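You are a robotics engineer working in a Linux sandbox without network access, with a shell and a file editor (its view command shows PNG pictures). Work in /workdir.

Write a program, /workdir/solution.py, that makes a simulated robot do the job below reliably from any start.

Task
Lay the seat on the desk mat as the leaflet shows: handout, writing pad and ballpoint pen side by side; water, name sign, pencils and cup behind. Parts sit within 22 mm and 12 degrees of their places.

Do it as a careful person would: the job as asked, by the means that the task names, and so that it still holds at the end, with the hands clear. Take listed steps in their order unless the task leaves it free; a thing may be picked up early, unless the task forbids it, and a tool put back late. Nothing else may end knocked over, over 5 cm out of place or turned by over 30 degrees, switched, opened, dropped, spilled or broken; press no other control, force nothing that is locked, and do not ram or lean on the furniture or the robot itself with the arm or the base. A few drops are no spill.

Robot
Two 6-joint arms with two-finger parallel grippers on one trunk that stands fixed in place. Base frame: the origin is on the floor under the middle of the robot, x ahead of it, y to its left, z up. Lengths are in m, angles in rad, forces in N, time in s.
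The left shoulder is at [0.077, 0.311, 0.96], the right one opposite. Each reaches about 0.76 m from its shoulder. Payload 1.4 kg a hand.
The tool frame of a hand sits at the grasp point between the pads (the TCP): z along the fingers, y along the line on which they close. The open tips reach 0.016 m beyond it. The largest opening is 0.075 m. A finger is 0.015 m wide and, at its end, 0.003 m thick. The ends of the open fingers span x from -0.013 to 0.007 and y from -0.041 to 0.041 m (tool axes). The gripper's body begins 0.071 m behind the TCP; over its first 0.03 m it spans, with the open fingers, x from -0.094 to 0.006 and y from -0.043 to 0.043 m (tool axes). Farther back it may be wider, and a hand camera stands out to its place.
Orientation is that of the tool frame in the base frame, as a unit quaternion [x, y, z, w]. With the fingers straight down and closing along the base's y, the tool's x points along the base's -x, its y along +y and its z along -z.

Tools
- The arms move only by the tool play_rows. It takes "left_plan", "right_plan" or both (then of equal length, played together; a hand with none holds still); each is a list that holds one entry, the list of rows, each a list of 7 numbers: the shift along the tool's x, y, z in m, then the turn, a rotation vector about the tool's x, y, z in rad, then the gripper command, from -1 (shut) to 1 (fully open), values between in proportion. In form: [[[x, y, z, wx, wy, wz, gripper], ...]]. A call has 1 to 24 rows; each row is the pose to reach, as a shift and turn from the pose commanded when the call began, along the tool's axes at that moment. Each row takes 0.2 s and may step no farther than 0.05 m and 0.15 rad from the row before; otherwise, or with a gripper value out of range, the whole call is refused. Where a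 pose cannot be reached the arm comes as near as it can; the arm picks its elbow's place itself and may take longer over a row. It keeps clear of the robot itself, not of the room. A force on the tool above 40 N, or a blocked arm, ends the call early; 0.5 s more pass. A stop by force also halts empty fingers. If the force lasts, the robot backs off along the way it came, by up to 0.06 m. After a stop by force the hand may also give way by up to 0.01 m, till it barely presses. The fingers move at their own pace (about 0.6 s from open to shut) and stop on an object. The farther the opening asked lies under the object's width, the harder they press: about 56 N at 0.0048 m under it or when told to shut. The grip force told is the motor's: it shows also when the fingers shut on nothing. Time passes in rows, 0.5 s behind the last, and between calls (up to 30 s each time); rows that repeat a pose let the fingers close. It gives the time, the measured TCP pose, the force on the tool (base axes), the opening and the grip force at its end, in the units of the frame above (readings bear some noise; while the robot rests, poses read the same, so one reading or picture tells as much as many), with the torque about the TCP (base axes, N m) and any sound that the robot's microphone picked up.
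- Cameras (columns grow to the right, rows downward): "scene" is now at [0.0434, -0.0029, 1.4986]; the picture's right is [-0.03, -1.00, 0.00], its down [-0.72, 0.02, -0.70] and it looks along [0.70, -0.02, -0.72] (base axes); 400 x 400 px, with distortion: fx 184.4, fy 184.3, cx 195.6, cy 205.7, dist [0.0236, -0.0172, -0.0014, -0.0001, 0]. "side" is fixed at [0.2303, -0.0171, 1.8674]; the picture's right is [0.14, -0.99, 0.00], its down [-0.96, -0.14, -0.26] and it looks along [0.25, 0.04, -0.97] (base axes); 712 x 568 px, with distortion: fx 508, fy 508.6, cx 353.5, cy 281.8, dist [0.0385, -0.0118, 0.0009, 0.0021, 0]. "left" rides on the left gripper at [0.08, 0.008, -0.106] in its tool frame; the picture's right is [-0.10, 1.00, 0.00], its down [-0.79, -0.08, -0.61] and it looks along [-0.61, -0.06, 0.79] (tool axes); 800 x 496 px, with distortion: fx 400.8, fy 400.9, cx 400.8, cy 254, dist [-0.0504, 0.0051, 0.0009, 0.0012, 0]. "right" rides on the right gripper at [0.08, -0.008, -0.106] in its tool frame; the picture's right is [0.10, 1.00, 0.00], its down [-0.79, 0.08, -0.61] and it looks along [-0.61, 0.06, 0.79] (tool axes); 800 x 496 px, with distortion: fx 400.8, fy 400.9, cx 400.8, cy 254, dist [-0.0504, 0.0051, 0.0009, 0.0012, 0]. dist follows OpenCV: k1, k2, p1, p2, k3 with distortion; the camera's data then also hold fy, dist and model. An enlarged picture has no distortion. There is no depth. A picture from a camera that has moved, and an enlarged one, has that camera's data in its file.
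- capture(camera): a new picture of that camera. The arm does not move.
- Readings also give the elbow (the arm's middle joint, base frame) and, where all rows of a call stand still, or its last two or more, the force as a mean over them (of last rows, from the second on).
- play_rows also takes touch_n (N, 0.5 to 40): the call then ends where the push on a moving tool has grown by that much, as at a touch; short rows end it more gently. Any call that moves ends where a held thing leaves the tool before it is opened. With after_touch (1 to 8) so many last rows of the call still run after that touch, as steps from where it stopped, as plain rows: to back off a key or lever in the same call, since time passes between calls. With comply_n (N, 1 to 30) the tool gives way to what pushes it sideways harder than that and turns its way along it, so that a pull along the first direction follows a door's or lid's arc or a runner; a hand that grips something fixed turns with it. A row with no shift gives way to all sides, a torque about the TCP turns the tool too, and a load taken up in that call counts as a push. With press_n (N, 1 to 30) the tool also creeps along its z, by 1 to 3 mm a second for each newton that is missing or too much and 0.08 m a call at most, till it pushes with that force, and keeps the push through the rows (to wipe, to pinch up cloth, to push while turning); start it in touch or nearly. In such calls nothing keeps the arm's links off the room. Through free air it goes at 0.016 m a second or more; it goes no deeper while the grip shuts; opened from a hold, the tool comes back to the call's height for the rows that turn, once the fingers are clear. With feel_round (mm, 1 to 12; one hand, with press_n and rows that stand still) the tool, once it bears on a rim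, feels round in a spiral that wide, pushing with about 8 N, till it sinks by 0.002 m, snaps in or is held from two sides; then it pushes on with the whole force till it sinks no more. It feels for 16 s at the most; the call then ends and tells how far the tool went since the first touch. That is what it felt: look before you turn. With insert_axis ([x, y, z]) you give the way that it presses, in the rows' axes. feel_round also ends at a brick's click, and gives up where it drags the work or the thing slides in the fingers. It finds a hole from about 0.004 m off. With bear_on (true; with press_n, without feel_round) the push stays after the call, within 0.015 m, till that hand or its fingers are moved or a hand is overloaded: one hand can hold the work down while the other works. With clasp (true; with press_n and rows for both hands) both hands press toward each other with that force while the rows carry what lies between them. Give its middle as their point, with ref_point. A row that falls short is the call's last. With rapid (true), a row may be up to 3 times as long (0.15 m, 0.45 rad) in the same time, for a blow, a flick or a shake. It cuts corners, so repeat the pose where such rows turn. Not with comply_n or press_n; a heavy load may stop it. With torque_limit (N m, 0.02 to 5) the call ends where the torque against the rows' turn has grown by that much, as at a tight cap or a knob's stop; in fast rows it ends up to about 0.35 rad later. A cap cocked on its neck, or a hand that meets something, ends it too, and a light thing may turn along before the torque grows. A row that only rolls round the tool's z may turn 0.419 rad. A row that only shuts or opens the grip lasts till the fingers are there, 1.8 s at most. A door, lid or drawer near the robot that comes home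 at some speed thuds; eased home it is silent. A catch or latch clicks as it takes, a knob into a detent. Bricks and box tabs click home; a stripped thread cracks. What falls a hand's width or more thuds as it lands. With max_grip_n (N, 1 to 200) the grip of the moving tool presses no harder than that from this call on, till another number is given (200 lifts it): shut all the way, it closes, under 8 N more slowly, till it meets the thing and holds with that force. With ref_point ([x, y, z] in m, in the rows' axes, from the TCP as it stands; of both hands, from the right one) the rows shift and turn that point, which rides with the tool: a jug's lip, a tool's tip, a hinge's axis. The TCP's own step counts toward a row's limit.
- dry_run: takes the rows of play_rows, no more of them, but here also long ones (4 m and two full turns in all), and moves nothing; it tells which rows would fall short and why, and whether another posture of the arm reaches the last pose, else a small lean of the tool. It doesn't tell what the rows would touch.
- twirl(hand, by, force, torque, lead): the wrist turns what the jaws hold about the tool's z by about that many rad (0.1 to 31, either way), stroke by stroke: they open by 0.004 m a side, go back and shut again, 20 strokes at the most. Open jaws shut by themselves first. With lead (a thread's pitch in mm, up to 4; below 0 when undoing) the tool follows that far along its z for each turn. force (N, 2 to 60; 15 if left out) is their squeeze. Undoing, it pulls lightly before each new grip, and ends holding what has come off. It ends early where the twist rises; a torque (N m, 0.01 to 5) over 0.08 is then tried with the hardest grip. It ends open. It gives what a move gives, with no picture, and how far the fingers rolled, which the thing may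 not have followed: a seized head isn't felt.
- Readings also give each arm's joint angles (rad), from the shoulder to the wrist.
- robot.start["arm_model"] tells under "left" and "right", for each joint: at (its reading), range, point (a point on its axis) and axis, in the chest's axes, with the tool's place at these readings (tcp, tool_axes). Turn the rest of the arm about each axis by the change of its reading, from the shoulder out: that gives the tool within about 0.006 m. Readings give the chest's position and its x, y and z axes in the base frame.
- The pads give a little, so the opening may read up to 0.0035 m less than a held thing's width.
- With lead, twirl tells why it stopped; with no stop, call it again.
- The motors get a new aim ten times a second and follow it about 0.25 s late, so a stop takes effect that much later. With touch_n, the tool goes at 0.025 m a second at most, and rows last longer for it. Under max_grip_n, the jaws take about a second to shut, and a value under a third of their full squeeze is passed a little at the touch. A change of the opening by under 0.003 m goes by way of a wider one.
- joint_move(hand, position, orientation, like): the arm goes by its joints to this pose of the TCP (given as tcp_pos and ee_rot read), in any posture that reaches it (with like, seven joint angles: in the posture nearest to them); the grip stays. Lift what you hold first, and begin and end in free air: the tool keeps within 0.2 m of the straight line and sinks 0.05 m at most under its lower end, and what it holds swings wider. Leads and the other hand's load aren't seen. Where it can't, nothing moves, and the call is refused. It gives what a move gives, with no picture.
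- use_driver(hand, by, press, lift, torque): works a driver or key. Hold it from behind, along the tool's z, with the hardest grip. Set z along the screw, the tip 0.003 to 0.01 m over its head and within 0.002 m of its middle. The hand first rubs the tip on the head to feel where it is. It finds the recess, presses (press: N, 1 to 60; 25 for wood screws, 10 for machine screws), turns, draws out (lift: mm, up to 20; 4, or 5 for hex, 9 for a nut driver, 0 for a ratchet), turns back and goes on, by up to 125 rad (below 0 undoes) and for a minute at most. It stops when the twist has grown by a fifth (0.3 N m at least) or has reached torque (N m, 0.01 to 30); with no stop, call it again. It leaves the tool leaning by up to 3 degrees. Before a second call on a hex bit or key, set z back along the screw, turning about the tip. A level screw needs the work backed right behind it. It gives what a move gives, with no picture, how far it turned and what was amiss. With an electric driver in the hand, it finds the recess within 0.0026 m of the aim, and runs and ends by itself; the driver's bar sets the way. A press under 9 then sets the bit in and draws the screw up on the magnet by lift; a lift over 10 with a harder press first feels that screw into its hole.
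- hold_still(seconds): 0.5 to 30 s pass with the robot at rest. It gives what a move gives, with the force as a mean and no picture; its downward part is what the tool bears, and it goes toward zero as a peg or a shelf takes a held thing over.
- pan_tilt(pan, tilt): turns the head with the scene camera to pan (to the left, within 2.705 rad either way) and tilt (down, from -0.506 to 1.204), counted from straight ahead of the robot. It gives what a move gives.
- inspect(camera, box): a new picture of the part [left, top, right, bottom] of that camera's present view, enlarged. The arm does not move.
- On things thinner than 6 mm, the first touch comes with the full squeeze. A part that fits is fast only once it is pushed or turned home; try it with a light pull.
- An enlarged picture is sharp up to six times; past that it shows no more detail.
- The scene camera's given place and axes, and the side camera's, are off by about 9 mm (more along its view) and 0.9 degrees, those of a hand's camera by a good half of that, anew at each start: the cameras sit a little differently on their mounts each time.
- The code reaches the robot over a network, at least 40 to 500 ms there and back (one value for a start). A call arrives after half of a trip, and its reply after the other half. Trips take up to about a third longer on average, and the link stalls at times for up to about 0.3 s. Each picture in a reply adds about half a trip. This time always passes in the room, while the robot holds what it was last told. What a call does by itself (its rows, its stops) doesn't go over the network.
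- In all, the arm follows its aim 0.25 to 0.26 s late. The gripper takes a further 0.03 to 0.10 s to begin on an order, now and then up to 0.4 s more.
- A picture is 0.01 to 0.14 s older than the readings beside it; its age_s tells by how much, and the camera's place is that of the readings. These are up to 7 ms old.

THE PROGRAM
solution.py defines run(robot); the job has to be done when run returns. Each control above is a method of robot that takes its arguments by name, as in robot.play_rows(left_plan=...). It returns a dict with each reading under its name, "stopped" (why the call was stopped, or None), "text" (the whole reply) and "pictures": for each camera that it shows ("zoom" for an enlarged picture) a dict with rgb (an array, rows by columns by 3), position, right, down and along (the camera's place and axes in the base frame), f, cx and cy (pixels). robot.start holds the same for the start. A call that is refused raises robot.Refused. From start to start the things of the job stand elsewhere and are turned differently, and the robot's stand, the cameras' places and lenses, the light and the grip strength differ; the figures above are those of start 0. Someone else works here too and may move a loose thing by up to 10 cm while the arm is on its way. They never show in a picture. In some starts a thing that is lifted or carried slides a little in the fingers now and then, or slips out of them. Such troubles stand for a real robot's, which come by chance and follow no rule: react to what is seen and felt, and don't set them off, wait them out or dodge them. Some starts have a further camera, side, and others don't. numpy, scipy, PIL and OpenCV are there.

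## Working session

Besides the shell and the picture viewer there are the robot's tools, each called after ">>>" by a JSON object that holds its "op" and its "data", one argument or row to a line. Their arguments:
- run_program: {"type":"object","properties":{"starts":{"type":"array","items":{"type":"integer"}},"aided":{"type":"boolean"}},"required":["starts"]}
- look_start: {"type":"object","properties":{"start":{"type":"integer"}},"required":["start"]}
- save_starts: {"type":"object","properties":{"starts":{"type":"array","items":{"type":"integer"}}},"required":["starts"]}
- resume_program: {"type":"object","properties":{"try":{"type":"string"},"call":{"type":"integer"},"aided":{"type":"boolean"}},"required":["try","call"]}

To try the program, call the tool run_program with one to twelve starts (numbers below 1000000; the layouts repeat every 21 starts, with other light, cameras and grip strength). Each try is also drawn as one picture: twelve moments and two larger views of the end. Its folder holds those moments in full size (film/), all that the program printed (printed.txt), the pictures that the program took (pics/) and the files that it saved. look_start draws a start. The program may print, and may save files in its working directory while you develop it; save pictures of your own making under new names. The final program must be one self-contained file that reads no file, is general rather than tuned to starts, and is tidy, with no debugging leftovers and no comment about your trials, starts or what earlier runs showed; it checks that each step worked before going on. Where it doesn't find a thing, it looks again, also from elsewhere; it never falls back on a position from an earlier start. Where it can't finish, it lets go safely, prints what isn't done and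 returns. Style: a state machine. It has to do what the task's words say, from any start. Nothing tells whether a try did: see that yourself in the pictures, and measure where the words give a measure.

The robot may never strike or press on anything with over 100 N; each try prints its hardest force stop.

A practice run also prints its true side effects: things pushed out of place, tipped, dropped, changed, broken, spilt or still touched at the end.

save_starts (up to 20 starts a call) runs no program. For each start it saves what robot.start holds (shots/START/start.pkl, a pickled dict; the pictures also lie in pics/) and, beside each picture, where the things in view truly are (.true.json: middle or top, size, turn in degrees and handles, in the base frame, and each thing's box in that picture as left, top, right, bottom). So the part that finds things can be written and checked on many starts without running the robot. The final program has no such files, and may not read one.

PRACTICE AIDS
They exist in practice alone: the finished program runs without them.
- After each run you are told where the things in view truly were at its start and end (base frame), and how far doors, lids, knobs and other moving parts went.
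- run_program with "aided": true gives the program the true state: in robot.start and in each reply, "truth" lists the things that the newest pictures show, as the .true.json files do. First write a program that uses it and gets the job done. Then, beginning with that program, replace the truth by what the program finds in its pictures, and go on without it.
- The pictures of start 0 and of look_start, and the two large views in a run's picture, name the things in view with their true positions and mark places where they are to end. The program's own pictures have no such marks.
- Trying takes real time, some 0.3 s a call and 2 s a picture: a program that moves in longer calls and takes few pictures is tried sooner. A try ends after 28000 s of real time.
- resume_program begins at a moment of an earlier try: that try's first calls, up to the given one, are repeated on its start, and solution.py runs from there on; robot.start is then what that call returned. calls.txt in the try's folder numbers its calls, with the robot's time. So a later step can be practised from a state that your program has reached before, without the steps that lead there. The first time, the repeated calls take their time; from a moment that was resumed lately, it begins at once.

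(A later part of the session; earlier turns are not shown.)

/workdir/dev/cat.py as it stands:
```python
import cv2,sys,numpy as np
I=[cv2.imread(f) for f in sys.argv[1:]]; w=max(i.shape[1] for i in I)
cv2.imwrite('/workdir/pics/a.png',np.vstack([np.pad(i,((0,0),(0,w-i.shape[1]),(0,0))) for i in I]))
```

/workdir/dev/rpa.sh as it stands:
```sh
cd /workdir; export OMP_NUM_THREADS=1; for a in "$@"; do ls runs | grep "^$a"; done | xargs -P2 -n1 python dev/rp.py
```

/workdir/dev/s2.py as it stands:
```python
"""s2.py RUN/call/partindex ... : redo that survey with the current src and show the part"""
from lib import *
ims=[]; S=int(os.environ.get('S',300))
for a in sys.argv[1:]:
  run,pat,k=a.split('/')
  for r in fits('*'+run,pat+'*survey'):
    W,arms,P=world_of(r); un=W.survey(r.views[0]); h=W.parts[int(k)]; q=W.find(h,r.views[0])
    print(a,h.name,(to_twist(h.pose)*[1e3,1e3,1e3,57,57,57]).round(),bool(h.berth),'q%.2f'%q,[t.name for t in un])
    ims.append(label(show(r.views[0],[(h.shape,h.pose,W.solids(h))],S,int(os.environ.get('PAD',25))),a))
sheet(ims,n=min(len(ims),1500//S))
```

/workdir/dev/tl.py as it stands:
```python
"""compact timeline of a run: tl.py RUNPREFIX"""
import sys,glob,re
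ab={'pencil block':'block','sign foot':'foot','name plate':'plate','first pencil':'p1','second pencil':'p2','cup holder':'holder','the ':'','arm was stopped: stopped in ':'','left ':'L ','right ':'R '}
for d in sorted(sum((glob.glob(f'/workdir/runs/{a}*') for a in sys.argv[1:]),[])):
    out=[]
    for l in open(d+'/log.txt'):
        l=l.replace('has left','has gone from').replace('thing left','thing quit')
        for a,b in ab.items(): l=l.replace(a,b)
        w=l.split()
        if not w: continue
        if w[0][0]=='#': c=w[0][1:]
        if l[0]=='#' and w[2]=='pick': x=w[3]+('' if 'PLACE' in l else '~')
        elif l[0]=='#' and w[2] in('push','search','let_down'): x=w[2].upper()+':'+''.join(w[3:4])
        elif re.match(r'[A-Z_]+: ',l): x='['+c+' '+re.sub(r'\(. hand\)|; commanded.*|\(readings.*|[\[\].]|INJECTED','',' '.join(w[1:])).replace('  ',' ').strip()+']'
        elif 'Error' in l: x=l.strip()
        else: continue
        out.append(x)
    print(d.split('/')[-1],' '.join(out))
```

>>> {"op": "run_program", "data": {
  "starts": [124,132,134,135,136,137,138,139,140,141,142,143]
}}

```text
start 124: the program ran to its end; ended at 884 s after 573 calls; force stops 0; side effects: none; picture: runs/019_start124/film.png
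truly, at the start (base frame, m): handout booklet middle [0.398, -0.285, 0.832], turned 96.0 degrees; blank writing pad middle [0.398, -0.33, 0.832], turned 99.0 degrees; ballpoint pen middle [0.522, 0.351, 0.77], turned 98.0 degrees; sign foot middle [0.371, 0.086, 0.764], turned -19.0 degrees; name plate middle [0.398, -0.375, 0.798], turned 0.0 degrees; sealed water bottle middle [0.47, -0.517, 0.817], turned -163.0 degrees; pencil block middle [0.613, -0.214, 0.77], turned 156.0 degrees; pencil middle [0.306, -0.435, 0.831], turned -90.0 degrees; pencil middle [0.342, -0.435, 0.831], turned -90.0 degrees; cup holder middle [0.514, 0.18, 0.771], turned 97.0 degrees; guest cup middle [0.364, 0.301, 0.793], turned -17.0 degrees; paper sorter middle [0.398, -0.365, 0.771], turned -90.0 degrees; serving board middle [0.449, 0.299, 0.758], turned -82.0 degrees; desk mat middle [0.455, -0.025, 0.751], turned -90.0 degrees
truly, at the end (base frame, m): handout booklet middle [0.416, 0.089, 0.755], turned -90.0 degrees; blank writing pad middle [0.417, -0.085, 0.756], turned -90.0 degrees; ballpoint pen middle [0.416, -0.202, 0.76], turned 90.0 degrees; sign foot middle [0.573, 0.032, 0.764], turned -92.0 degrees; name plate middle [0.572, 0.032, 0.801], turned 88.0 degrees; sealed water bottle middle [0.569, 0.144, 0.82], turned -118.0 degrees; pencil block middle [0.576, -0.095, 0.77], turned -90.0 degrees; pencil middle [0.579, -0.111, 0.832], turned -105.0 degrees; pencil middle [0.575, -0.082, 0.832], turned -14.0 degrees; cup holder middle [0.571, -0.19, 0.771], turned -88.0 degrees; guest cup middle [0.571, -0.175, 0.795], turned -87.0 degrees; paper sorter middle [0.398, -0.365, 0.771], turned -90.0 degrees
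truly, parts that move: head chair seat turns from 0 (shut) to 90 (open) degrees: 0 at the start, 0 to 0 on the way, 0 at the end
0 setbacks; The seat is laid.

start 132: the program ran to its end; ended at 967 s after 667 calls; force stops 0; side effects: none; picture: runs/019_start132/film.png
truly, at the start (base frame, m): handout booklet middle [0.441, -0.262, 0.832], turned 103.0 degrees; blank writing pad middle [0.446, -0.307, 0.832], turned 105.0 degrees; ballpoint pen middle [0.566, 0.367, 0.77], turned 90.0 degrees; sign foot middle [0.424, 0.035, 0.764], turned 99.0 degrees; name plate middle [0.451, -0.352, 0.798], turned 6.0 degrees; sealed water bottle middle [0.416, -0.164, 0.82], turned 92.0 degrees; pencil block middle [0.598, -0.089, 0.77], turned -37.0 degrees; pencil middle [0.366, -0.422, 0.831], turned -84.0 degrees; pencil middle [0.402, -0.418, 0.831], turned -84.0 degrees; cup holder middle [0.532, 0.046, 0.771], turned 30.0 degrees; guest cup middle [0.384, 0.328, 0.793], turned -105.0 degrees; desk mat middle [0.505, 0.025, 0.751], turned -90.0 degrees; serving board middle [0.486, 0.326, 0.758], turned -90.0 degrees; paper sorter middle [0.45, -0.342, 0.771], turned -84.0 degrees
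truly, at the end (base frame, m): handout booklet middle [0.465, 0.144, 0.755], turned -90.0 degrees; blank writing pad middle [0.47, -0.034, 0.756], turned -90.0 degrees; ballpoint pen middle [0.458, -0.146, 0.76], turned 90.0 degrees; sign foot middle [0.629, 0.084, 0.764], turned 90.0 degrees; name plate middle [0.631, 0.09, 0.801], turned 90.0 degrees; sealed water bottle middle [0.615, 0.197, 0.82], turned 108.0 degrees; pencil block middle [0.619, -0.046, 0.77], turned -89.0 degrees; pencil middle [0.623, -0.056, 0.832], turned -43.0 degrees; pencil middle [0.619, -0.032, 0.832], turned 30.0 degrees; cup holder middle [0.619, -0.139, 0.771], turned -89.0 degrees; guest cup middle [0.618, -0.127, 0.795], turned -74.0 degrees
truly, parts that move: head chair seat turns from 0 (shut) to 90 (open) degrees: 0 at the start, 0 to 0 on the way, 0 at the end
1 setbacks; The seat is laid.

start 134: the program ran to its end; ended at 1044 s after 588 calls; force stops 0; side effects: none; picture: runs/019_start134/film.png
truly, at the start (base frame, m): handout booklet middle [0.397, -0.132, 0.832], turned 151.0 degrees; blank writing pad middle [0.398, -0.177, 0.832], turned 105.0 degrees; ballpoint pen middle [0.522, 0.484, 0.77], turned 90.0 degrees; sign foot middle [0.536, 0.122, 0.764], turned 55.0 degrees; name plate middle [0.4, -0.222, 0.798], turned 2.0 degrees; sealed water bottle middle [0.37, -0.489, 0.817], turned 64.0 degrees; pencil block middle [0.383, -0.339, 0.771], turned 86.0 degrees; pencil middle [0.31, -0.285, 0.831], turned -88.0 degrees; pencil middle [0.346, -0.284, 0.831], turned -88.0 degrees; cup holder middle [0.428, 0.256, 0.771], turned 20.0 degrees; guest cup middle [0.308, 0.462, 0.793], turned -43.0 degrees; serving board middle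 [0.442, 0.443, 0.758], turned -90.0 degrees; paper sorter middle [0.4, -0.212, 0.771], turned -88.0 degrees; desk mat middle [0.455, 0.125, 0.751], turned -90.0 degrees
truly, at the end (base frame, m): handout booklet middle [0.419, 0.239, 0.755], turned -90.0 degrees; blank writing pad middle [0.417, 0.063, 0.756], turned -90.0 degrees; ballpoint pen middle [0.418, -0.045, 0.76], turned 90.0 degrees; sign foot middle [0.576, 0.181, 0.764], turned -90.0 degrees; name plate middle [0.576, 0.181, 0.801], turned 90.0 degrees; sealed water bottle middle [0.567, 0.3, 0.82], turned 154.0 degrees; pencil block middle [0.574, 0.054, 0.77], turned -90.0 degrees; pencil middle [0.574, 0.067, 0.832], turned -29.0 degrees; pencil middle [0.574, 0.04, 0.832], turned -29.0 degrees; cup holder middle [0.575, -0.037, 0.771], turned -89.0 degrees; guest cup middle [0.575, -0.024, 0.795], turned -24.0 degrees; serving board middle [0.442, 0.443, 0.758], turned -90.0 degrees
truly, parts that move: head chair seat turns from 0 (shut) to 90 (open) degrees: 0 at the start, 0 to 0 on the way, 0 at the end
0 setbacks; The seat is laid.

start 135: the program ran to its end; ended at 1078 s after 578 calls; force stops 0; side effects: none; picture: runs/019_start135/film.png
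truly, at the start (base frame, m): handout booklet middle [0.494, -0.332, 0.832], turned 91.0 degrees; blank writing pad middle [0.489, -0.376, 0.832], turned 93.0 degrees; ballpoint pen middle [0.654, 0.281, 0.77], turned 88.0 degrees; sign foot middle [0.726, 0.173, 0.766], turned 61.0 degrees; name plate middle [0.485, -0.421, 0.798], turned -6.0 degrees; sealed water bottle middle [0.619, -0.245, 0.82], turned -107.0 degrees; pencil block middle [0.449, -0.244, 0.77], turned 18.0 degrees; pencil middle [0.387, -0.472, 0.831], turned -96.0 degrees; pencil middle [0.423, -0.475, 0.831], turned -96.0 degrees; cup holder middle [0.541, 0.044, 0.771], turned -45.0 degrees; guest cup middle [0.449, 0.247, 0.793], turned -92.0 degrees; paper sorter middle [0.486, -0.411, 0.771], turned -96.0 degrees; desk mat middle [0.555, -0.075, 0.751], turned -90.0 degrees; serving board middle [0.574, 0.243, 0.758], turned -92.0 degrees
truly, at the end (base frame, m): handout booklet middle [0.521, 0.051, 0.755], turned -90.0 degrees; blank writing pad middle [0.519, -0.13, 0.756], turned -90.0 degrees; ballpoint pen middle [0.513, -0.249, 0.76], turned 90.0 degrees; sign foot middle [0.679, -0.019, 0.764], turned -90.0 degrees; name plate middle [0.679, -0.016, 0.801], turned 90.0 degrees; sealed water bottle middle [0.667, 0.094, 0.82], turned -77.0 degrees; pencil block middle [0.675, -0.149, 0.77], turned -89.0 degrees; pencil middle [0.675, -0.135, 0.832], turned -14.0 degrees; pencil middle [0.677, -0.16, 0.832], turned -29.0 degrees; cup holder middle [0.67, -0.242, 0.771], turned -89.0 degrees; guest cup middle [0.669, -0.227, 0.795], turned -153.0 degrees; paper sorter middle [0.486, -0.412, 0.771], turned -96.0 degrees
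truly, parts that move: head chair seat turns from 0 (shut) to 90 (open) degrees: 0 at the start, 0 to 0 on the way, 0 at the end
0 setbacks; The seat is laid.

start 136: the program ran to its end; ended at 858 s after 577 calls; force stops 0; side effects: none; picture: runs/019_start136/film.png
truly, at the start (base frame, m): handout booklet middle [0.483, -0.181, 0.832], turned 96.0 degrees; blank writing pad middle [0.482, -0.226, 0.832], turned 98.0 degrees; ballpoint pen middle [0.623, 0.439, 0.77], turned 91.0 degrees; sign foot middle [0.721, 0.152, 0.764], turned 94.0 degrees; name plate middle [0.482, -0.271, 0.798], turned -1.0 degrees; sealed water bottle middle [0.742, -0.042, 0.818], turned 55.0 degrees; pencil block middle [0.433, -0.462, 0.767], turned 66.0 degrees; pencil middle [0.389, -0.33, 0.831], turned -91.0 degrees; pencil middle [0.425, -0.33, 0.831], turned -91.0 degrees; cup holder middle [0.404, 0.273, 0.771], turned 83.0 degrees; guest cup middle [0.419, 0.393, 0.793], turned -89.0 degrees; serving board middle [0.544, 0.396, 0.758], turned -89.0 degrees; paper sorter middle [0.482, -0.261, 0.771], turned -91.0 degrees
truly, at the end (base frame, m): handout booklet middle [0.517, 0.188, 0.755], turned -90.0 degrees; blank writing pad middle [0.518, 0.014, 0.756], turned -90.0 degrees; ballpoint pen middle [0.511, -0.1, 0.76], turned 90.0 degrees; sign foot middle [0.689, 0.133, 0.764], turned 92.0 degrees; name plate middle [0.689, 0.131, 0.801], turned 92.0 degrees; sealed water bottle middle [0.673, 0.25, 0.82], turned 100.0 degrees; pencil block middle [0.67, 0.006, 0.77], turned 90.0 degrees; pencil middle [0.669, -0.004, 0.832], turned -119.0 degrees; pencil middle [0.671, 0.02, 0.832], turned -45.0 degrees; cup holder middle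 [0.668, -0.089, 0.771], turned -91.0 degrees; guest cup middle [0.67, -0.076, 0.795], turned -165.0 degrees
truly, parts that move: head chair seat turns from 0 (shut) to 90 (open) degrees: 0 at the start, 0 to 0 on the way, 0 at the end
1 setbacks; The seat is laid.

start 137: the program ran to its end; ended at 950 s after 641 calls; force stops 0; side effects: none; picture: runs/019_start137/film.png
truly, at the start (base frame, m): handout booklet middle [0.448, -0.185, 0.832], turned 96.0 degrees; blank writing pad middle [0.448, -0.23, 0.832], turned 99.0 degrees; ballpoint pen middle [0.584, 0.421, 0.77], turned 90.0 degrees; sign foot middle [0.553, 0.336, 0.766], turned -105.0 degrees; name plate middle [0.448, -0.275, 0.798], turned 0.0 degrees; sealed water bottle middle [0.541, -0.46, 0.817], turned -68.0 degrees; pencil block middle [0.632, -0.122, 0.77], turned 44.0 degrees; pencil middle [0.356, -0.335, 0.831], turned -90.0 degrees; pencil middle [0.392, -0.335, 0.831], turned -90.0 degrees; cup holder middle [0.539, 0.091, 0.771], turned 148.0 degrees; guest cup middle [0.456, 0.403, 0.793], turned 66.0 degrees; serving board middle [0.505, 0.38, 0.758], turned -90.0 degrees; paper sorter middle [0.448, -0.265, 0.771], turned -90.0 degrees
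truly, at the end (base frame, m): handout booklet middle [0.457, 0.18, 0.755], turned -86.0 degrees; blank writing pad middle [0.467, 0.015, 0.756], turned -90.0 degrees; ballpoint pen middle [0.461, -0.097, 0.76], turned 90.0 degrees; sign foot middle [0.628, 0.13, 0.764], turned 90.0 degrees; name plate middle [0.625, 0.138, 0.801], turned 90.0 degrees; sealed water bottle middle [0.618, 0.252, 0.82], turned 7.0 degrees; pencil block middle [0.617, 0.004, 0.77], turned -90.0 degrees; pencil middle [0.614, 0.017, 0.832], turned -60.0 degrees; pencil middle [0.618, -0.009, 0.832], turned -44.0 degrees; cup holder middle [0.624, -0.086, 0.771], turned -91.0 degrees; guest cup middle [0.624, -0.073, 0.795], turned 92.0 degrees
truly, parts that move: head chair seat turns from 0 (shut) to 90 (open) degrees: 0 at the start, 0 to 0 on the way, 0 at the end
1 setbacks; The seat is laid.

start 138: the program ran to its end; ended at 733 s after 540 calls; force stops 0; side effects: none; picture: runs/019_start138/film.png
truly, at the start (base frame, m): handout booklet middle [0.398, -0.185, 0.832], turned 96.0 degrees; blank writing pad middle [0.398, -0.23, 0.832], turned 99.0 degrees; ballpoint pen middle [0.534, 0.421, 0.77], turned 90.0 degrees; sign foot middle [0.582, 0.274, 0.765], turned 103.0 degrees; name plate middle [0.398, -0.275, 0.798], turned 0.0 degrees; sealed water bottle middle [0.328, -0.43, 0.817], turned 58.0 degrees; pencil block middle [0.387, -0.15, 0.769], turned -1.0 degrees; pencil middle [0.306, -0.335, 0.831], turned -90.0 degrees; pencil middle [0.342, -0.335, 0.831], turned -90.0 degrees; cup holder middle [0.296, 0.246, 0.771], turned 161.0 degrees; guest cup middle [0.4, 0.394, 0.793], turned 139.0 degrees; paper sorter middle [0.398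, -0.265, 0.771], turned -90.0 degrees; desk mat middle [0.455, 0.075, 0.751], turned -90.0 degrees; serving board middle [0.455, 0.38, 0.758], turned -90.0 degrees; chart handout middle [0.685, -0.286, 0.75], its own corners [[0.531, -0.189, 0.75], [0.542, -0.399, 0.75], [0.839, -0.383, 0.75], [0.828, -0.173, 0.75]], 100% lying open; chart handout middle [0.688, -0.293, 0.751], its own corners [[0.542, -0.184, 0.751], [0.537, -0.394, 0.751], [0.834, -0.402, 0.751], [0.839, -0.192, 0.751]], 100% lying open
truly, at the end (base frame, m): handout booklet middle [0.417, 0.19, 0.755], turned -90.0 degrees; blank writing pad middle [0.418, 0.016, 0.756], turned -90.0 degrees; ballpoint pen middle [0.415, -0.096, 0.76], turned 90.0 degrees; sign foot middle [0.575, 0.13, 0.764], turned 90.0 degrees; name plate middle [0.575, 0.135, 0.801], turned 90.0 degrees; sealed water bottle middle [0.568, 0.249, 0.82], turned 88.0 degrees; pencil block middle [0.57, -0.002, 0.77], turned 92.0 degrees; pencil middle [0.57, -0.017, 0.832], turned -29.0 degrees; pencil middle [0.569, 0.011, 0.832], turned -44.0 degrees; cup holder middle [0.572, -0.086, 0.771], turned -91.0 degrees; guest cup middle [0.574, -0.074, 0.795], turned -178.0 degrees; serving board middle [0.455, 0.38, 0.758], turned -90.0 degrees
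truly, parts that move: head chair seat turns from 0 (shut) to 90 (open) degrees: 0 at the start, 0 to 0 on the way, 0 at the end
0 setbacks; The seat is laid.

start 139: the program ran to its end; ended at 846 s after 519 calls; force stops 0; side effects: none; picture: runs/019_start139/film.png
truly, at the start (base frame, m): handout booklet middle [0.398, -0.285, 0.832], turned 96.0 degrees; blank writing pad middle [0.398, -0.33, 0.832], turned 99.0 degrees; ballpoint pen middle [0.535, 0.348, 0.77], turned 98.0 degrees; sign foot middle [0.43, 0.071, 0.764], turned -106.0 degrees; name plate middle [0.398, -0.375, 0.798], turned 0.0 degrees; sealed water bottle middle [0.495, -0.507, 0.817], turned 180.0 degrees; pencil block middle [0.571, -0.23, 0.77], turned 48.0 degrees; pencil middle [0.306, -0.435, 0.831], turned -90.0 degrees; pencil middle [0.342, -0.435, 0.831], turned -90.0 degrees; cup holder middle [0.599, 0.092, 0.771], turned -65.0 degrees; guest cup middle [0.339, 0.278, 0.793], turned -82.0 degrees; serving board middle [0.463, 0.296, 0.758], turned -82.0 degrees; paper sorter middle [0.398, -0.365, 0.771], turned -90.0 degrees
truly, at the end (base frame, m): handout booklet middle [0.416, 0.091, 0.755], turned -90.0 degrees; blank writing pad middle [0.417, -0.085, 0.756], turned -90.0 degrees; ballpoint pen middle [0.414, -0.199, 0.76], turned 89.0 degrees; sign foot middle [0.573, 0.031, 0.764], turned -92.0 degrees; name plate middle [0.573, 0.029, 0.801], turned 88.0 degrees; sealed water bottle middle [0.568, 0.14, 0.82], turned -90.0 degrees; pencil block middle [0.57, -0.098, 0.77], turned 89.0 degrees; pencil middle [0.57, -0.112, 0.832], turned -105.0 degrees; pencil middle [0.57, -0.085, 0.832], turned -45.0 degrees; cup holder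 middle [0.574, -0.186, 0.771], turned -89.0 degrees; guest cup middle [0.573, -0.172, 0.795], turned -109.0 degrees; paper sorter middle [0.398, -0.365, 0.771], turned -90.0 degrees
truly, parts that move: head chair seat turns from 0 (shut) to 90 (open) degrees: 0 at the start, 0 to 0 on the way, 0 at the end
3 setbacks; The seat is laid.

start 140: the program ran to its end; ended at 799 s after 556 calls; force stops 0; side effects: none; picture: runs/019_start140/film.png
truly, at the start (base frame, m): handout booklet middle [0.453, -0.241, 0.832], turned 98.0 degrees; blank writing pad middle [0.455, -0.286, 0.832], turned 101.0 degrees; ballpoint pen middle [0.584, 0.371, 0.77], turned 90.0 degrees; sign foot middle [0.636, 0.284, 0.766], turned 76.0 degrees; name plate middle [0.457, -0.331, 0.798], turned 2.0 degrees; sealed water bottle middle [0.501, -0.148, 0.82], turned -142.0 degrees; pencil block middle [0.634, -0.199, 0.769], turned -76.0 degrees; pencil middle [0.367, -0.394, 0.831], turned -88.0 degrees; pencil middle [0.403, -0.393, 0.831], turned -88.0 degrees; cup holder middle [0.427, 0.222, 0.771], turned 172.0 degrees; guest cup middle [0.414, 0.318, 0.793], turned -84.0 degrees; paper sorter middle [0.456, -0.321, 0.771], turned -88.0 degrees; serving board middle [0.505, 0.33, 0.758], turned -90.0 degrees
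truly, at the end (base frame, m): handout booklet middle [0.467, 0.138, 0.755], turned -90.0 degrees; blank writing pad middle [0.467, -0.032, 0.756], turned -91.0 degrees; ballpoint pen middle [0.461, -0.143, 0.76], turned 90.0 degrees; sign foot middle [0.618, 0.083, 0.764], turned -84.0 degrees; name plate middle [0.617, 0.09, 0.801], turned 96.0 degrees; sealed water bottle middle [0.617, 0.205, 0.82], turned -112.0 degrees; pencil block middle [0.619, -0.04, 0.77], turned -93.0 degrees; pencil middle [0.619, -0.027, 0.832], turned -91.0 degrees; pencil middle [0.615, -0.058, 0.832], turned -33.0 degrees; cup holder middle [0.624, -0.137, 0.771], turned -92.0 degrees; guest cup middle [0.624, -0.122, 0.795], turned -131.0 degrees
truly, parts that move: head chair seat turns from 0 (shut) to 90 (open) degrees: 0 at the start, 0 to 0 on the way, 0 at the end
0 setbacks; The seat is laid.

start 141: the program ran to its end; ended at 872 s after 577 calls; force stops 0; side effects: none; picture: runs/019_start141/film.png
truly, at the start (base frame, m): handout booklet middle [0.341, -0.307, 0.832], turned 103.0 degrees; blank writing pad middle [0.345, -0.352, 0.832], turned 104.0 degrees; ballpoint pen middle [0.51, 0.346, 0.77], turned 89.0 degrees; sign foot middle [0.297, 0.129, 0.764], turned 59.0 degrees; name plate middle [0.348, -0.397, 0.798], turned 5.0 degrees; sealed water bottle middle [0.444, -0.156, 0.82], turned -161.0 degrees; pencil block middle [0.248, -0.16, 0.77], turned 9.0 degrees; pencil middle [0.262, -0.465, 0.831], turned -85.0 degrees; pencil middle [0.298, -0.462, 0.831], turned -85.0 degrees; cup holder middle [0.445, 0.236, 0.772], turned 36.0 degrees; guest cup middle [0.305, 0.308, 0.793], turned -91.0 degrees; desk mat middle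 [0.405, -0.025, 0.751], turned -90.0 degrees; paper sorter middle [0.347, -0.387, 0.771], turned -85.0 degrees; serving board middle [0.43, 0.306, 0.758], turned -91.0 degrees
truly, at the end (base frame, m): handout booklet middle [0.367, 0.087, 0.755], turned -90.0 degrees; blank writing pad middle [0.366, -0.087, 0.756], turned -90.0 degrees; ballpoint pen middle [0.36, -0.187, 0.758], turned -89.0 degrees; sign foot middle [0.526, 0.032, 0.764], turned 90.0 degrees; name plate middle [0.526, 0.031, 0.801], turned 90.0 degrees; sealed water bottle middle [0.516, 0.145, 0.82], turned -99.0 degrees; pencil block middle [0.522, -0.091, 0.77], turned -89.0 degrees; pencil middle [0.521, -0.078, 0.832], turned -74.0 degrees; pencil middle [0.522, -0.106, 0.832], turned 74.0 degrees; cup holder middle [0.523, -0.187, 0.771], turned -89.0 degrees; guest cup middle [0.521, -0.171, 0.795], turned -139.0 degrees; paper sorter middle [0.347, -0.386, 0.771], turned -85.0 degrees
truly, parts that move: head chair seat turns from 0 (shut) to 90 (open) degrees: 0 at the start, 0 to 0 on the way, 0 at the end
0 setbacks; The seat is laid.

start 142: the program ran to its end; ended at 756 s after 525 calls; force stops 0; side effects: none; picture: runs/019_start142/film.png
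truly, at the start (base frame, m): handout booklet middle [0.391, -0.302, 0.832], turned 96.0 degrees; blank writing pad middle [0.391, -0.347, 0.832], turned 98.0 degrees; ballpoint pen middle [0.55, 0.346, 0.77], turned 87.0 degrees; sign foot middle [0.482, 0.123, 0.764], turned 39.0 degrees; name plate middle [0.39, -0.392, 0.798], turned -1.0 degrees; sealed water bottle middle [0.579, -0.115, 0.82], turned -82.0 degrees; pencil block middle [0.399, -0.565, 0.767], turned -36.0 degrees; pencil middle [0.298, -0.451, 0.831], turned -91.0 degrees; pencil middle [0.334, -0.452, 0.831], turned -91.0 degrees; cup holder middle [0.617, 0.159, 0.772], turned -147.0 degrees; guest cup middle [0.354, 0.302, 0.793], turned -146.0 degrees; serving board middle [0.469, 0.309, 0.758], turned -93.0 degrees; paper sorter middle [0.39, -0.382, 0.771], turned -91.0 degrees
truly, at the end (base frame, m): handout booklet middle [0.416, 0.09, 0.755], turned -90.0 degrees; blank writing pad middle [0.416, -0.087, 0.756], turned -90.0 degrees; ballpoint pen middle [0.408, -0.201, 0.76], turned 88.0 degrees; sign foot middle [0.582, 0.031, 0.764], turned -90.0 degrees; name plate middle [0.579, 0.039, 0.801], turned 90.0 degrees; sealed water bottle middle [0.568, 0.151, 0.82], turned -51.0 degrees; pencil block middle [0.567, -0.096, 0.77], turned -93.0 degrees; pencil middle [0.568, -0.082, 0.832], turned -93.0 degrees; pencil middle [0.566, -0.109, 0.832], turned 58.0 degrees; cup holder middle [0.573, -0.184, 0.771], turned -90.0 degrees; guest cup middle [0.571, -0.171, 0.795], turned 164.0 degrees; paper sorter middle [0.39, -0.382, 0.771], turned -91.0 degrees
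truly, parts that move: head chair seat turns from 0 (shut) to 90 (open) degrees: 0 at the start, 0 to 0 on the way, 0 at the end
0 setbacks; The seat is laid.

start 143: the program ran to its end; ended at 750 s after 520 calls; force stops 0; side effects: none; picture: runs/019_start143/film.png
truly, at the start (base frame, m): handout booklet middle [0.448, -0.235, 0.832], turned 96.0 degrees; blank writing pad middle [0.448, -0.28, 0.832], turned 99.0 degrees; ballpoint pen middle [0.578, 0.376, 0.77], turned 93.0 degrees; sign foot middle [0.497, 0.168, 0.764], turned -155.0 degrees; name plate middle [0.448, -0.325, 0.798], turned 0.0 degrees; sealed water bottle middle [0.54, -0.195, 0.819], turned 109.0 degrees; pencil block middle [0.621, -0.356, 0.77], turned -63.0 degrees; pencil middle [0.356, -0.385, 0.831], turned -90.0 degrees; pencil middle [0.392, -0.385, 0.831], turned -90.0 degrees; cup holder middle [0.654, 0.174, 0.771], turned -121.0 degrees; guest cup middle [0.363, 0.335, 0.793], turned -46.0 degrees; serving board middle [0.501, 0.331, 0.758], turned -87.0 degrees; paper sorter middle [0.448, -0.315, 0.771], turned -90.0 degrees
truly, at the end (base frame, m): handout booklet middle [0.468, 0.139, 0.755], turned -91.0 degrees; blank writing pad middle [0.469, -0.033, 0.756], turned -90.0 degrees; ballpoint pen middle [0.457, -0.152, 0.76], turned 90.0 degrees; sign foot middle [0.613, 0.082, 0.764], turned 96.0 degrees; name plate middle [0.612, 0.088, 0.801], turned 96.0 degrees; sealed water bottle middle [0.618, 0.203, 0.82], turned 138.0 degrees; pencil block middle [0.613, -0.044, 0.77], turned -91.0 degrees; pencil middle [0.614, -0.03, 0.832], turned -89.0 degrees; pencil middle [0.614, -0.058, 0.832], turned -45.0 degrees; cup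 holder middle [0.623, -0.138, 0.771], turned -92.0 degrees; guest cup middle [0.623, -0.122, 0.795], turned -92.0 degrees
truly, parts that move: head chair seat turns from 0 (shut) to 90 (open) degrees: 0 at the start, 0 to 0 on the way, 0 at the end
0 setbacks; The seat is laid.
```

```bash
cd /workdir && ls runs/019_start141; python dev/tl.py 019 | cut -c1-420; grep -n -i -A3 " pen " runs/019_start141/log.txt | cut -c1-200 | head -50
```

```text
calls.txt
film
film.png
log.txt
pics
printed.txt
record.pkl
solution.py
019_start124 foot~ holder~ handout pad cup~ pen foot plate bottle block p1 p2 holder cup
019_start132 foot~ [105 L row 9 : held thing quit tool] foot~ block~ holder~ handout bottle~ pad pen foot plate~ plate PUSH:foot bottle block p1 p2 holder cup
019_start134 foot~ holder~ handout pad pen foot plate~ plate bottle~ bottle block~ block p1 p2 holder cup
019_start135 holder~ handout pad pen~ block~ pen PUSH:foot foot plate~ plate PUSH:foot bottle block p1 p2 holder cup
019_start136 holder~ handout [125 R row 8 : held thing quit tool] handout pad pen PUSH:foot PUSH:foot foot plate~ plate PUSH:foot bottle block p1 p2 holder cup
019_start137 holder~ handout [129 R row 13 : held thing quit tool] PUSH:handout PUSH:handout PUSH:handout PUSH:handout pad pen foot plate~ plate PUSH:foot bottle~ bottle block~ block p1 p2 holder cup
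019_start138 holder~ handout pad pen foot plate~ plate bottle bottle block p1 p2 holder cup
019_start139 foot~ handout pad pen holder~ [212 L row 13 : held thing quit tool] [213 L row 1 : held thing quit tool] foot plate bottle block p1 p2 holder cup [465 cup is no longer where it was] cup
019_start140 holder~ handout pad bottle~ pen PUSH:foot foot plate~ plate bottle block p1 p2 holder cup
019_start141 SEARCH:plate foot~ bottle~ block~ handout pad pen foot plate bottle block p1 p2 holder~ holder cup
019_start142 foot~ handout pad pen foot plate PUSH:foot holder~ bottle block p1 p2 holder cup
019_start143 foot~ handout pad pen foot holder~ plate~ plate bottle block p1 p2 holder cup
45:#230 t339 pick pen left h-0t40>h-0t40 PLACE [ 36. 371.  19.]>[-111. -175.    9.]
46:  #233 <genexpr> PEN 96/82/100 3 1 0 0 0 0
47:  #233 <genexpr> PEN 100/80/100 2 1 -7 0 0 0
48-#238 t357 carry gap 9.9
49:  #242 fit_held PEN 93/88/68 -1 0 0 0 0 0
50-#242 t366 set_down 
51-#258 t379 choose  off [-6. 11.  0.] False
52-#258 t379 pick sign foot left h-90t25>h-90t25 PLACE [137. 119.   3.]>[120.  55.   3.]
```

```bash
cd /workdir && cat src/40_arm.py; sed -n 240,252p runs/019_start141/calls.txt | cut -c1-200; cat dev/raw.py dev/g1.py
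```

```text
# ---------------------------------------------------------------- the arms

class Setback(Exception):
    """A step did not work; the job goes on with a fresh look."""


SHOULDER, UPPER_ARM, FOREARM, WRIST, HAND, ELBOW_BEND = 0.02, 0.264, 0.2522, 0.0739, (0.044, 0, 0.1664), 0.2401
FULL_STRETCH = 0.9965 * (UPPER_ARM + FOREARM)
JOINT_LOW = np.array([-2.0, -1.2, ELBOW_BEND + 0.27, -1.536, 0.035, -2.059])
JOINT_HIGH = np.array([1.7, 2.059, 2.85, 1.536, 3.107, 2.059])
JOINT_LEVERS = np.array([0.5, 0.45, 0.4, 0.3, 0.3, 0.3])
REST = np.array([-1.25, -0.1, 1.75, 1.2, np.pi / 2, 0])
WORK_POSTURE = np.array([0, 0.7, 1.4, 0.5, np.pi / 2, 0])
WIDEST = 75 * MM
BEARING = 3.5 * MM      # a lag that only contact explains
ROW_SHIFT, ROW_TURN, ROWS_PER_CALL = 0.045, 0.135, 24


def link_poses(side, q):
    """Shoulder, elbow, wrist and tool in the frame of the arm's foot."""
    q = np.moveaxis(q, -1, 0)
    shoulder = turn("z", -side * q[0]) @ pose((SHOULDER, 0, 0)) @ turn("y", q[1])
    elbow = shoulder @ pose(UPPER_ARM * UP) @ turn("y", q[2] - ELBOW_BEND)
    wrist = elbow @ pose(FOREARM * UP) @ turn("y", q[3] + ELBOW_BEND)
    tool = wrist @ pose(WRIST * UP) @ turn("x", side * (np.pi / 2 - q[4])) @ turn("z", -side * q[5]) @ pose(HAND)
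    return shoulder, elbow, wrist, tool


def joint_angles(side, tool):
    """The inverse of link_poses, elbow up. A pose out of reach is fallen short of, level, with the elbow below its range."""
    centre = carry(tool, -np.array(HAND))
    heading = np.arctan2(centre[..., 1], centre[..., 0])
    R = turn("z", -heading) @ tool
    pitch = np.arctan2(R[..., 0, 2], R[..., 2, 2]) % (2 * np.pi)
    out = norm(centre[..., :2]) - SHOULDER - WRIST * np.sin(pitch)
    up = centre[..., 2] - WRIST * np.cos(pitch)
    out = np.minimum(out, np.sqrt(np.maximum(FULL_STRETCH ** 2 - up ** 2, 0)))
    elbow = np.arccos(np.clip((out ** 2 + up ** 2 - UPPER_ARM ** 2 - FOREARM ** 2) / (2 * UPPER_ARM * FOREARM), -1, 1))
    lean = np.arctan2(out, up) - np.arctan2(FOREARM * np.sin(elbow), UPPER_ARM + FOREARM * np.cos(elbow))
    return np.stack([-side * heading, lean, elbow + ELBOW_BEND, pitch - lean - elbow - ELBOW_BEND,
                     np.pi / 2 + side * np.arcsin(np.clip(R[..., 1, 2], -1, 1)),
                     -side * np.arctan2(R[..., 1, 0], R[..., 1, 1])], -1)


def weight_levers(side, q):
    """How far the hand sinks for each joint's turn, which is what makes that joint sag."""
    height = carry(link_poses(side, q[..., None, :] + 1e-4 * np.eye(7, 6))[3], (-0.044, 0, -0.1))[..., 2]
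    return (height[..., 6:] - height[..., :6]) / 1e-4


def joint_room(q):
    return np.minimum(q - JOINT_LOW, JOINT_HIGH - q).min(-1)


def fingers(gap, *sections):
    """Both fingers between sections (z, x of the slanted edge, thickness at the straight edge)."""
    corners = np.array([corner for z, x, thick in sections
                        for corner in ((6.5, 0, z), (6.5, thick, z), (x, 0, z), (x, 2.7, z))]) * MM
    return [Solid((corners + [0, gap / 2, 0]) * [1, side, 1], "black") for side in (-1, 1)]


FINGER_SECTIONS = [(16, -4.8, 2.7), (-8, -24.4, 7), (-38, -65, 22), (-54, -94, 24)]
FINGERTIPS = np.array([(6.5, 0, 16), (-4.8, 0, 16)]) * MM
HAND_BODY = [box((-94, 6), (-43, 43), (-75, -54)), box((-74, -14), (-30, 30), (-195, -75)),
             box((-14, 70), (-12, 12), (-114, -98)), box((65, 95), (-20, 20), (-122, -92))]
FINGER_BALLS = np.array([(4.5, 1.4, 14, 2.3), (-3, 1.4, 14, 2.3), (3, 2, 6, 3.5), (-9, 2, 6, 3.5), (2, 3, -5, 5),
                         (-17, 2, -5, 5), (0, 5, -18, 8), (-31, 3, -19, 7), (-3, 9, -33, 12), (-25, 6, -33, 10),
                         (-50, 4, -35, 9), (-5, 11, -48, 14), (-35, 8, -48, 12), (-78, 0, -49, 10)]) * MM
PALM_BALLS = np.array([(x, y, -66, 15) for x in (-82, -57, -31, -6) for y in (-31, 0, 31)]
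                      + [(-44, 0, z, 33) for z in (-100, -133, -166)]
                      + [(x, 0, -106, 12) for x in (5, 30, 55)] + [(80, y, -107, 19) for y in (-8, 8)]) * MM
WRIST_BALLS = np.array([(0, -18, 0, 42), (0, 18, 0, 42), (-15, 0, 40, 42), (-52, 0, 74, 36), (10, 0, 74, 36)]) * MM
LINK_BALLS = np.array([(0, 0, z, 48) for z in (60, 125, 190, 255)]) * MM


def hand_balls(gap):
    """Rows of x, y, z and radius that fill the hand, in the tool frame."""
    return np.vstack([(FINGER_BALLS + [0, gap / 2, 0, 0]) * [1, side, 1, 1] for side in (-1, 1)] + [PALM_BALLS])


def hand_solids(gap):
    return [solid for k in range(3) for solid in fingers(gap, *FINGER_SECTIONS[k:k + 2])] + HAND_BODY


class Arm:
    """One arm. Joint angles are those it reads (q) or was last sent to (aim); poses are true ones in the world."""

    def __init__(self, robot, name):
        self.robot, self.name = robot, name
        self.side = 1 if name == "left" else -1
        self.foot_on_robot = self.foot = pose((0.06, 0.3 * self.side, 0.96))
        self.offset, self.sag = np.zeros(6), np.zeros(6)
        self.opening = WIDEST
        self.read(robot.start)
        self.aim = self.q
        self.mount = inv(self.tool) @ stated_camera(robot.start["pictures"][name])
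        self.table_colour = TABLE_GREY

    def read(self, reply):
        self.q = np.delete(reply[f"{self.name}_joint angles"], 2)
        self.gap = reply[f"{self.name}_finger_gap"]
        self.squeeze = reply[f"{self.name}_grasp_force"]

    def misreading(self, q):
        return self.offset + self.sag * weight_levers(self.side, q)

    def tool_at(self, q):
        return self.foot @ link_poses(self.side, q + self.misreading(q))[3]

    @property
    def tool(self):
        return self.tool_at(self.q)

    @property
    def lag(self):
        """How far the tool stays above its aim. The arm is soft, so this tells when it bears on something."""
        return self.tool[2, 3] - self.tool_at(self.aim)[2, 3]

    @property
    def is_holding(self):
        return self.gap > 0.9 * MM and self.squeeze > 1.1

    def solve_roughly(self, tools):
        return joint_angles(self.side, inv(self.foot) @ tools) - self.misreading(WORK_POSTURE)

    def solve(self, tools):
        return joint_angles(self.side, inv(self.foot) @ tools) - self.misreading(self.solve_roughly(tools))

    def balls(self, q, in_hand):
        """Centres and radii of balls that fill the arm at these joint angles, with those given in the tool frame."""
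        groups = (LINK_BALLS[1:], LINK_BALLS[:-1], WRIST_BALLS, in_hand)
        frames = link_poses(self.side, q + self.misreading(WORK_POSTURE))
        centres = [carry(self.foot @ frame, group[:, :3]) for frame, group in zip(frames, groups)]
        return np.concatenate(centres, -2), np.concatenate([group[:, 3] for group in groups])

    def solids(self):
        """The hand, then the wrist and the two links, as they stand."""
        shoulder, elbow, wrist, tool = (self.foot @ T for T in link_poses(self.side, self.q + self.misreading(self.q)))
        link = box((-40, 40), (-40, 40), (-35, 290))
        return ([solid.at(tool, MM) for solid in hand_solids(self.gap)]
                + [box((-80, 35), (-45, 45), (-35, 105)).at(wrist), link.at(elbow), link.at(shoulder)])

    def call(self, control, **arguments):
        try:
            reply = getattr(self.robot, control)(**arguments)
        except self.robot.Refused as refusal:
            raise Setback(f"a move of the {self.name} arm was refused: {refusal}") from refusal
        self.read(reply)
        if reply["stopped"]:
            self.aim = self.q
            raise Setback(f"the {self.name} arm was stopped: {reply['stopped']}")

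    def rest(self):
        self.call("hold_still", seconds=0.5)

    def anchor(self):
        """Give the robot the aim outright, since rows only tell it how the aim changes."""
        tool = self.foot_on_robot @ link_poses(self.side, self.aim)[3]
        self.call("joint_move", hand=self.name, position=tool[:3, 3].tolist(), like=np.insert(self.aim, 2, 0).tolist(),
                  orientation=Rotation.from_matrix(tool[:3, :3]).as_quat().tolist())

    def play(self, path, openings=None, **options):
        """Run through joint angles, one row each."""
        tools = link_poses(self.side, np.vstack([self.aim, path]))[3]
        jaws = np.clip(2 * (self.opening if openings is None else openings) / WIDEST - 1, -1, 1)
        rows = np.insert(to_twist(inv(tools[0]) @ tools[1:]), 6, jaws, axis=1)
        self.call("play_rows", **{f"{self.name}_plan": [rows.tolist()]}, **options)
        self.aim = path[-1]

    def follow(self, waypoints, pace=1.0):
        """Move through joint angles at this share of the top speed, easing in and out of each call."""
        corners = np.vstack([self.aim, waypoints])
        fine = np.vstack([np.linspace(a, b, 40, endpoint=False) for a, b in zip(corners, corners[1:])] + [corners[-1]])
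        tools = link_poses(self.side, fine)[3]
        shift, angle = apart(tools[:-1], tools[1:])
        rows = np.max([shift / ROW_SHIFT, angle / ROW_TURN, np.abs(np.diff(fine, axis=0)).max(1) / 0.2], 0) / pace
        calls = int(rows.sum() / (ROWS_PER_CALL - 2)) + 1
        count = int(rows.sum() / calls) + 3
        speed = np.tile(np.minimum(1, np.minimum(np.arange(count) + 1, count - np.arange(count)) / 3), calls)
        marks = np.cumsum(speed) / speed.sum() * rows.sum()
        for path in np.split(np.stack([np.interp(marks, np.r_[0, np.cumsum(rows)], joint) for joint in fine.T], 1), calls):
            self.play(path)

    def move(self, *tools, pace=0.4, slack=12 * MM):
        """Move the tool in straight lines through the poses, which it may fall short of by the slack."""
        corners = [self.tool_at(self.aim), *tools]
        way = np.vstack([between(a, b, np.arange(1, 7) / 6) for a, b in zip(corners, corners[1:])])
        path = np.clip(self.solve(way), JOINT_LOW - [0, 0, 0.11, 0, 0, 0], JOINT_HIGH)
        if np.abs(np.diff(np.vstack([self.aim, path]), axis=0)).max() > 0.7 or apart(self.tool_at(path), way)[0].max() > slack:
            raise Setback(f"the {self.name} arm cannot go straight there")
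        self.follow(path, pace)

    def reaches(self, *tools):
        """Move gently through the poses, and tell whether the tool got to the last without meeting anything."""
        self.move(*tools, pace=0.17)
        return apart(self.tool, self.tool_at(self.aim))[0] < 1.7 * BEARING

    def feel_floor(self, tool):
        """Let the tool down till it bears on something, and return how high over this pose that is."""
        for height in np.arange(5, -11, -3) * MM:
            self.move(raised(tool, height), pace=0.15)
            if self.lag > BEARING:
                break
        return height + self.lag

    def open(self, opening, rows=3):
        self.opening = min(opening, WIDEST)
        self.play([self.aim] * rows, np.linspace(self.gap, self.opening, rows + 1)[1:])

    def shut(self, force, opening=0.0):
        self.opening = opening
        for _ in range(6):
            before = self.gap
            self.play([self.aim] * 2, max_grip_n=force)
            if abs(self.gap - before) < MM and self.squeeze > 1.1:
                break
240 365.7 s hold_still
241 365.8 s capture
242 367.3 s play_rows
243 369.0 s play_rows
244 370.2 s play_rows
245 371.8 s play_rows
246 375.5 s play_rows
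247 379.1 s play_rows
248 379.2 s inspect
249 379.4 s inspect
250 379.6 s inspect
251 379.8 s inspect
252 379.9 s inspect
"""raw pictures by call number: raw.py run n1 n2 ..."""
import sys,glob,os,cv2,numpy as np
d='/workdir/runs/'+sys.argv[1]
fs=[f for f in sorted(glob.glob(d+'/pics/*.png'),key=lambda f:int(os.path.basename(f).split('_')[0])) if not os.path.basename(f).startswith('000')]
calls=[int(l.split()[0]) for l in open(d+'/calls.txt') if l.split()[-1] in('capture','inspect')]
W=int(os.environ.get('W',500)); H=W*5//8; ims=[]
for n in map(int,sys.argv[2:]):
    k=max(i for i,c in enumerate(calls) if c<=n); im=cv2.imread(fs[k]); s=min(W/im.shape[1],H/im.shape[0]); im=cv2.resize(im,None,fx=s,fy=s,interpolation=cv2.INTER_AREA)[:H,:W]
    o=np.zeros((H,W,3),'u1'); o[:im.shape[0],:im.shape[1]]=((im/255)**.75*255).astype('u1'); cv2.putText(o,f'{calls[k]} {os.path.basename(fs[k])}',(3,14),0,.5,(255,0,255),1); ims.append(o)
n=min(1500//W,len(ims)); ims+=[ims[0]*0]*(-len(ims)%n); cv2.imwrite('/workdir/pics/a.png',np.vstack([np.hstack(ims[i:i+n]) for i in range(0,len(ims),n)]))
import pickle,sys,numpy as np
np.set_printoptions(suppress=True,precision=1)
run,a,b,h=sys.argv[1],int(sys.argv[2]),int(sys.argv[3]),sys.argv[4]
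L=pickle.load(open(f'runs/{run}/record.pkl','rb'))
for i in range(a,b):
    n,k,r=L[i]
    if isinstance(r,dict) and f'{h}_finger_gap' in r and (n!='play_rows' or f'{h}_plan' in k) and k.get('hand',h)==h:
        print(i,n[:4],r['time'],np.array(r[f'{h}_tcp_pos'])*1e3,'gap',round(r[f'{h}_finger_gap']*1e3,1),r[f'{h}_grasp_force'],r[f'{h}_contact_force'],(r['stopped'] or '')[-60:], r.get('sound',''))
```

```bash
cd /workdir && python dev/g1.py 019_start141 234 248 left; python dev/g1.py 019_start142 205 220 left | head -0; sh dev/rpa.sh 019_start141 >/dev/null; python dev/s2.py 141/0258/2 2>&1 | tail -2; cp pics/a.png pics/b.png; python dev/raw.py 019_start141 232 241; cp pics/a.png pics/c.png; python dev/cat.py pics/c.png pics/b.png
```

```text
234 play 352.2 [505.  347.1 784.7] gap 25.7 0.1 [-2.6, 0.3, 1.3]  
235 play 354.6 [506.1 347.7 784.9] gap 9.9 21.8 [-0.1, -0.1, 1.0]  
236 play 355.6 [506.1 347.7 784.9] gap 9.9 22.5 [-0.3, 0.7, 0.2]  
237 play 357.2 [505.4 349.2 812.7] gap 9.9 21.5 [-3.4, -1.8, 0.0]  
238 play 360.9 [515.4  76.8 865.7] gap 9.9 22.2 [-2.5, 1.5, 0.0]  
239 play 364.6 [ 349.8 -208.6  805. ] gap 9.9 21.9 [-4.1, 12.1, 0.1]  
240 hold 365.7 [ 350.  -208.7  805.7] gap 9.9 22.1 [-2.1, 4.4, -0.4]  
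242 play 367.3 [ 349.2 -208.6  783.4] gap 9.9 21.9 [0.4, -1.5, 0.5]  
243 play 369.0 [ 350.8 -207.6  775.2] gap 9.9 22.2 [0.8, -4.0, 3.6]  
244 play 370.2 [ 351.6 -205.   775.2] gap 19.7 0.0 [-3.4, 6.3, 2.7]  
245 play 371.8 [ 329.6 -203.4  817.4] gap 19.7 0.0 [2.6, -7.4, -0.2]  
246 play 375.5 [531.4 244.5 997.2] gap 19.7 0.1 [-4.6, 0.7, -2.9]  
247 play 379.1 [ 145.2  556.3 1019.4] gap 19.7 0.0 [1.5, 4.3, 0.9]  
141/0258/2 pen [-115. -164.    9.   -0.   90.    0.] False q0.83 []Exception ignored on flushing sys.stdout:
BrokenPipeError: [Errno 32] Broken pipe
```

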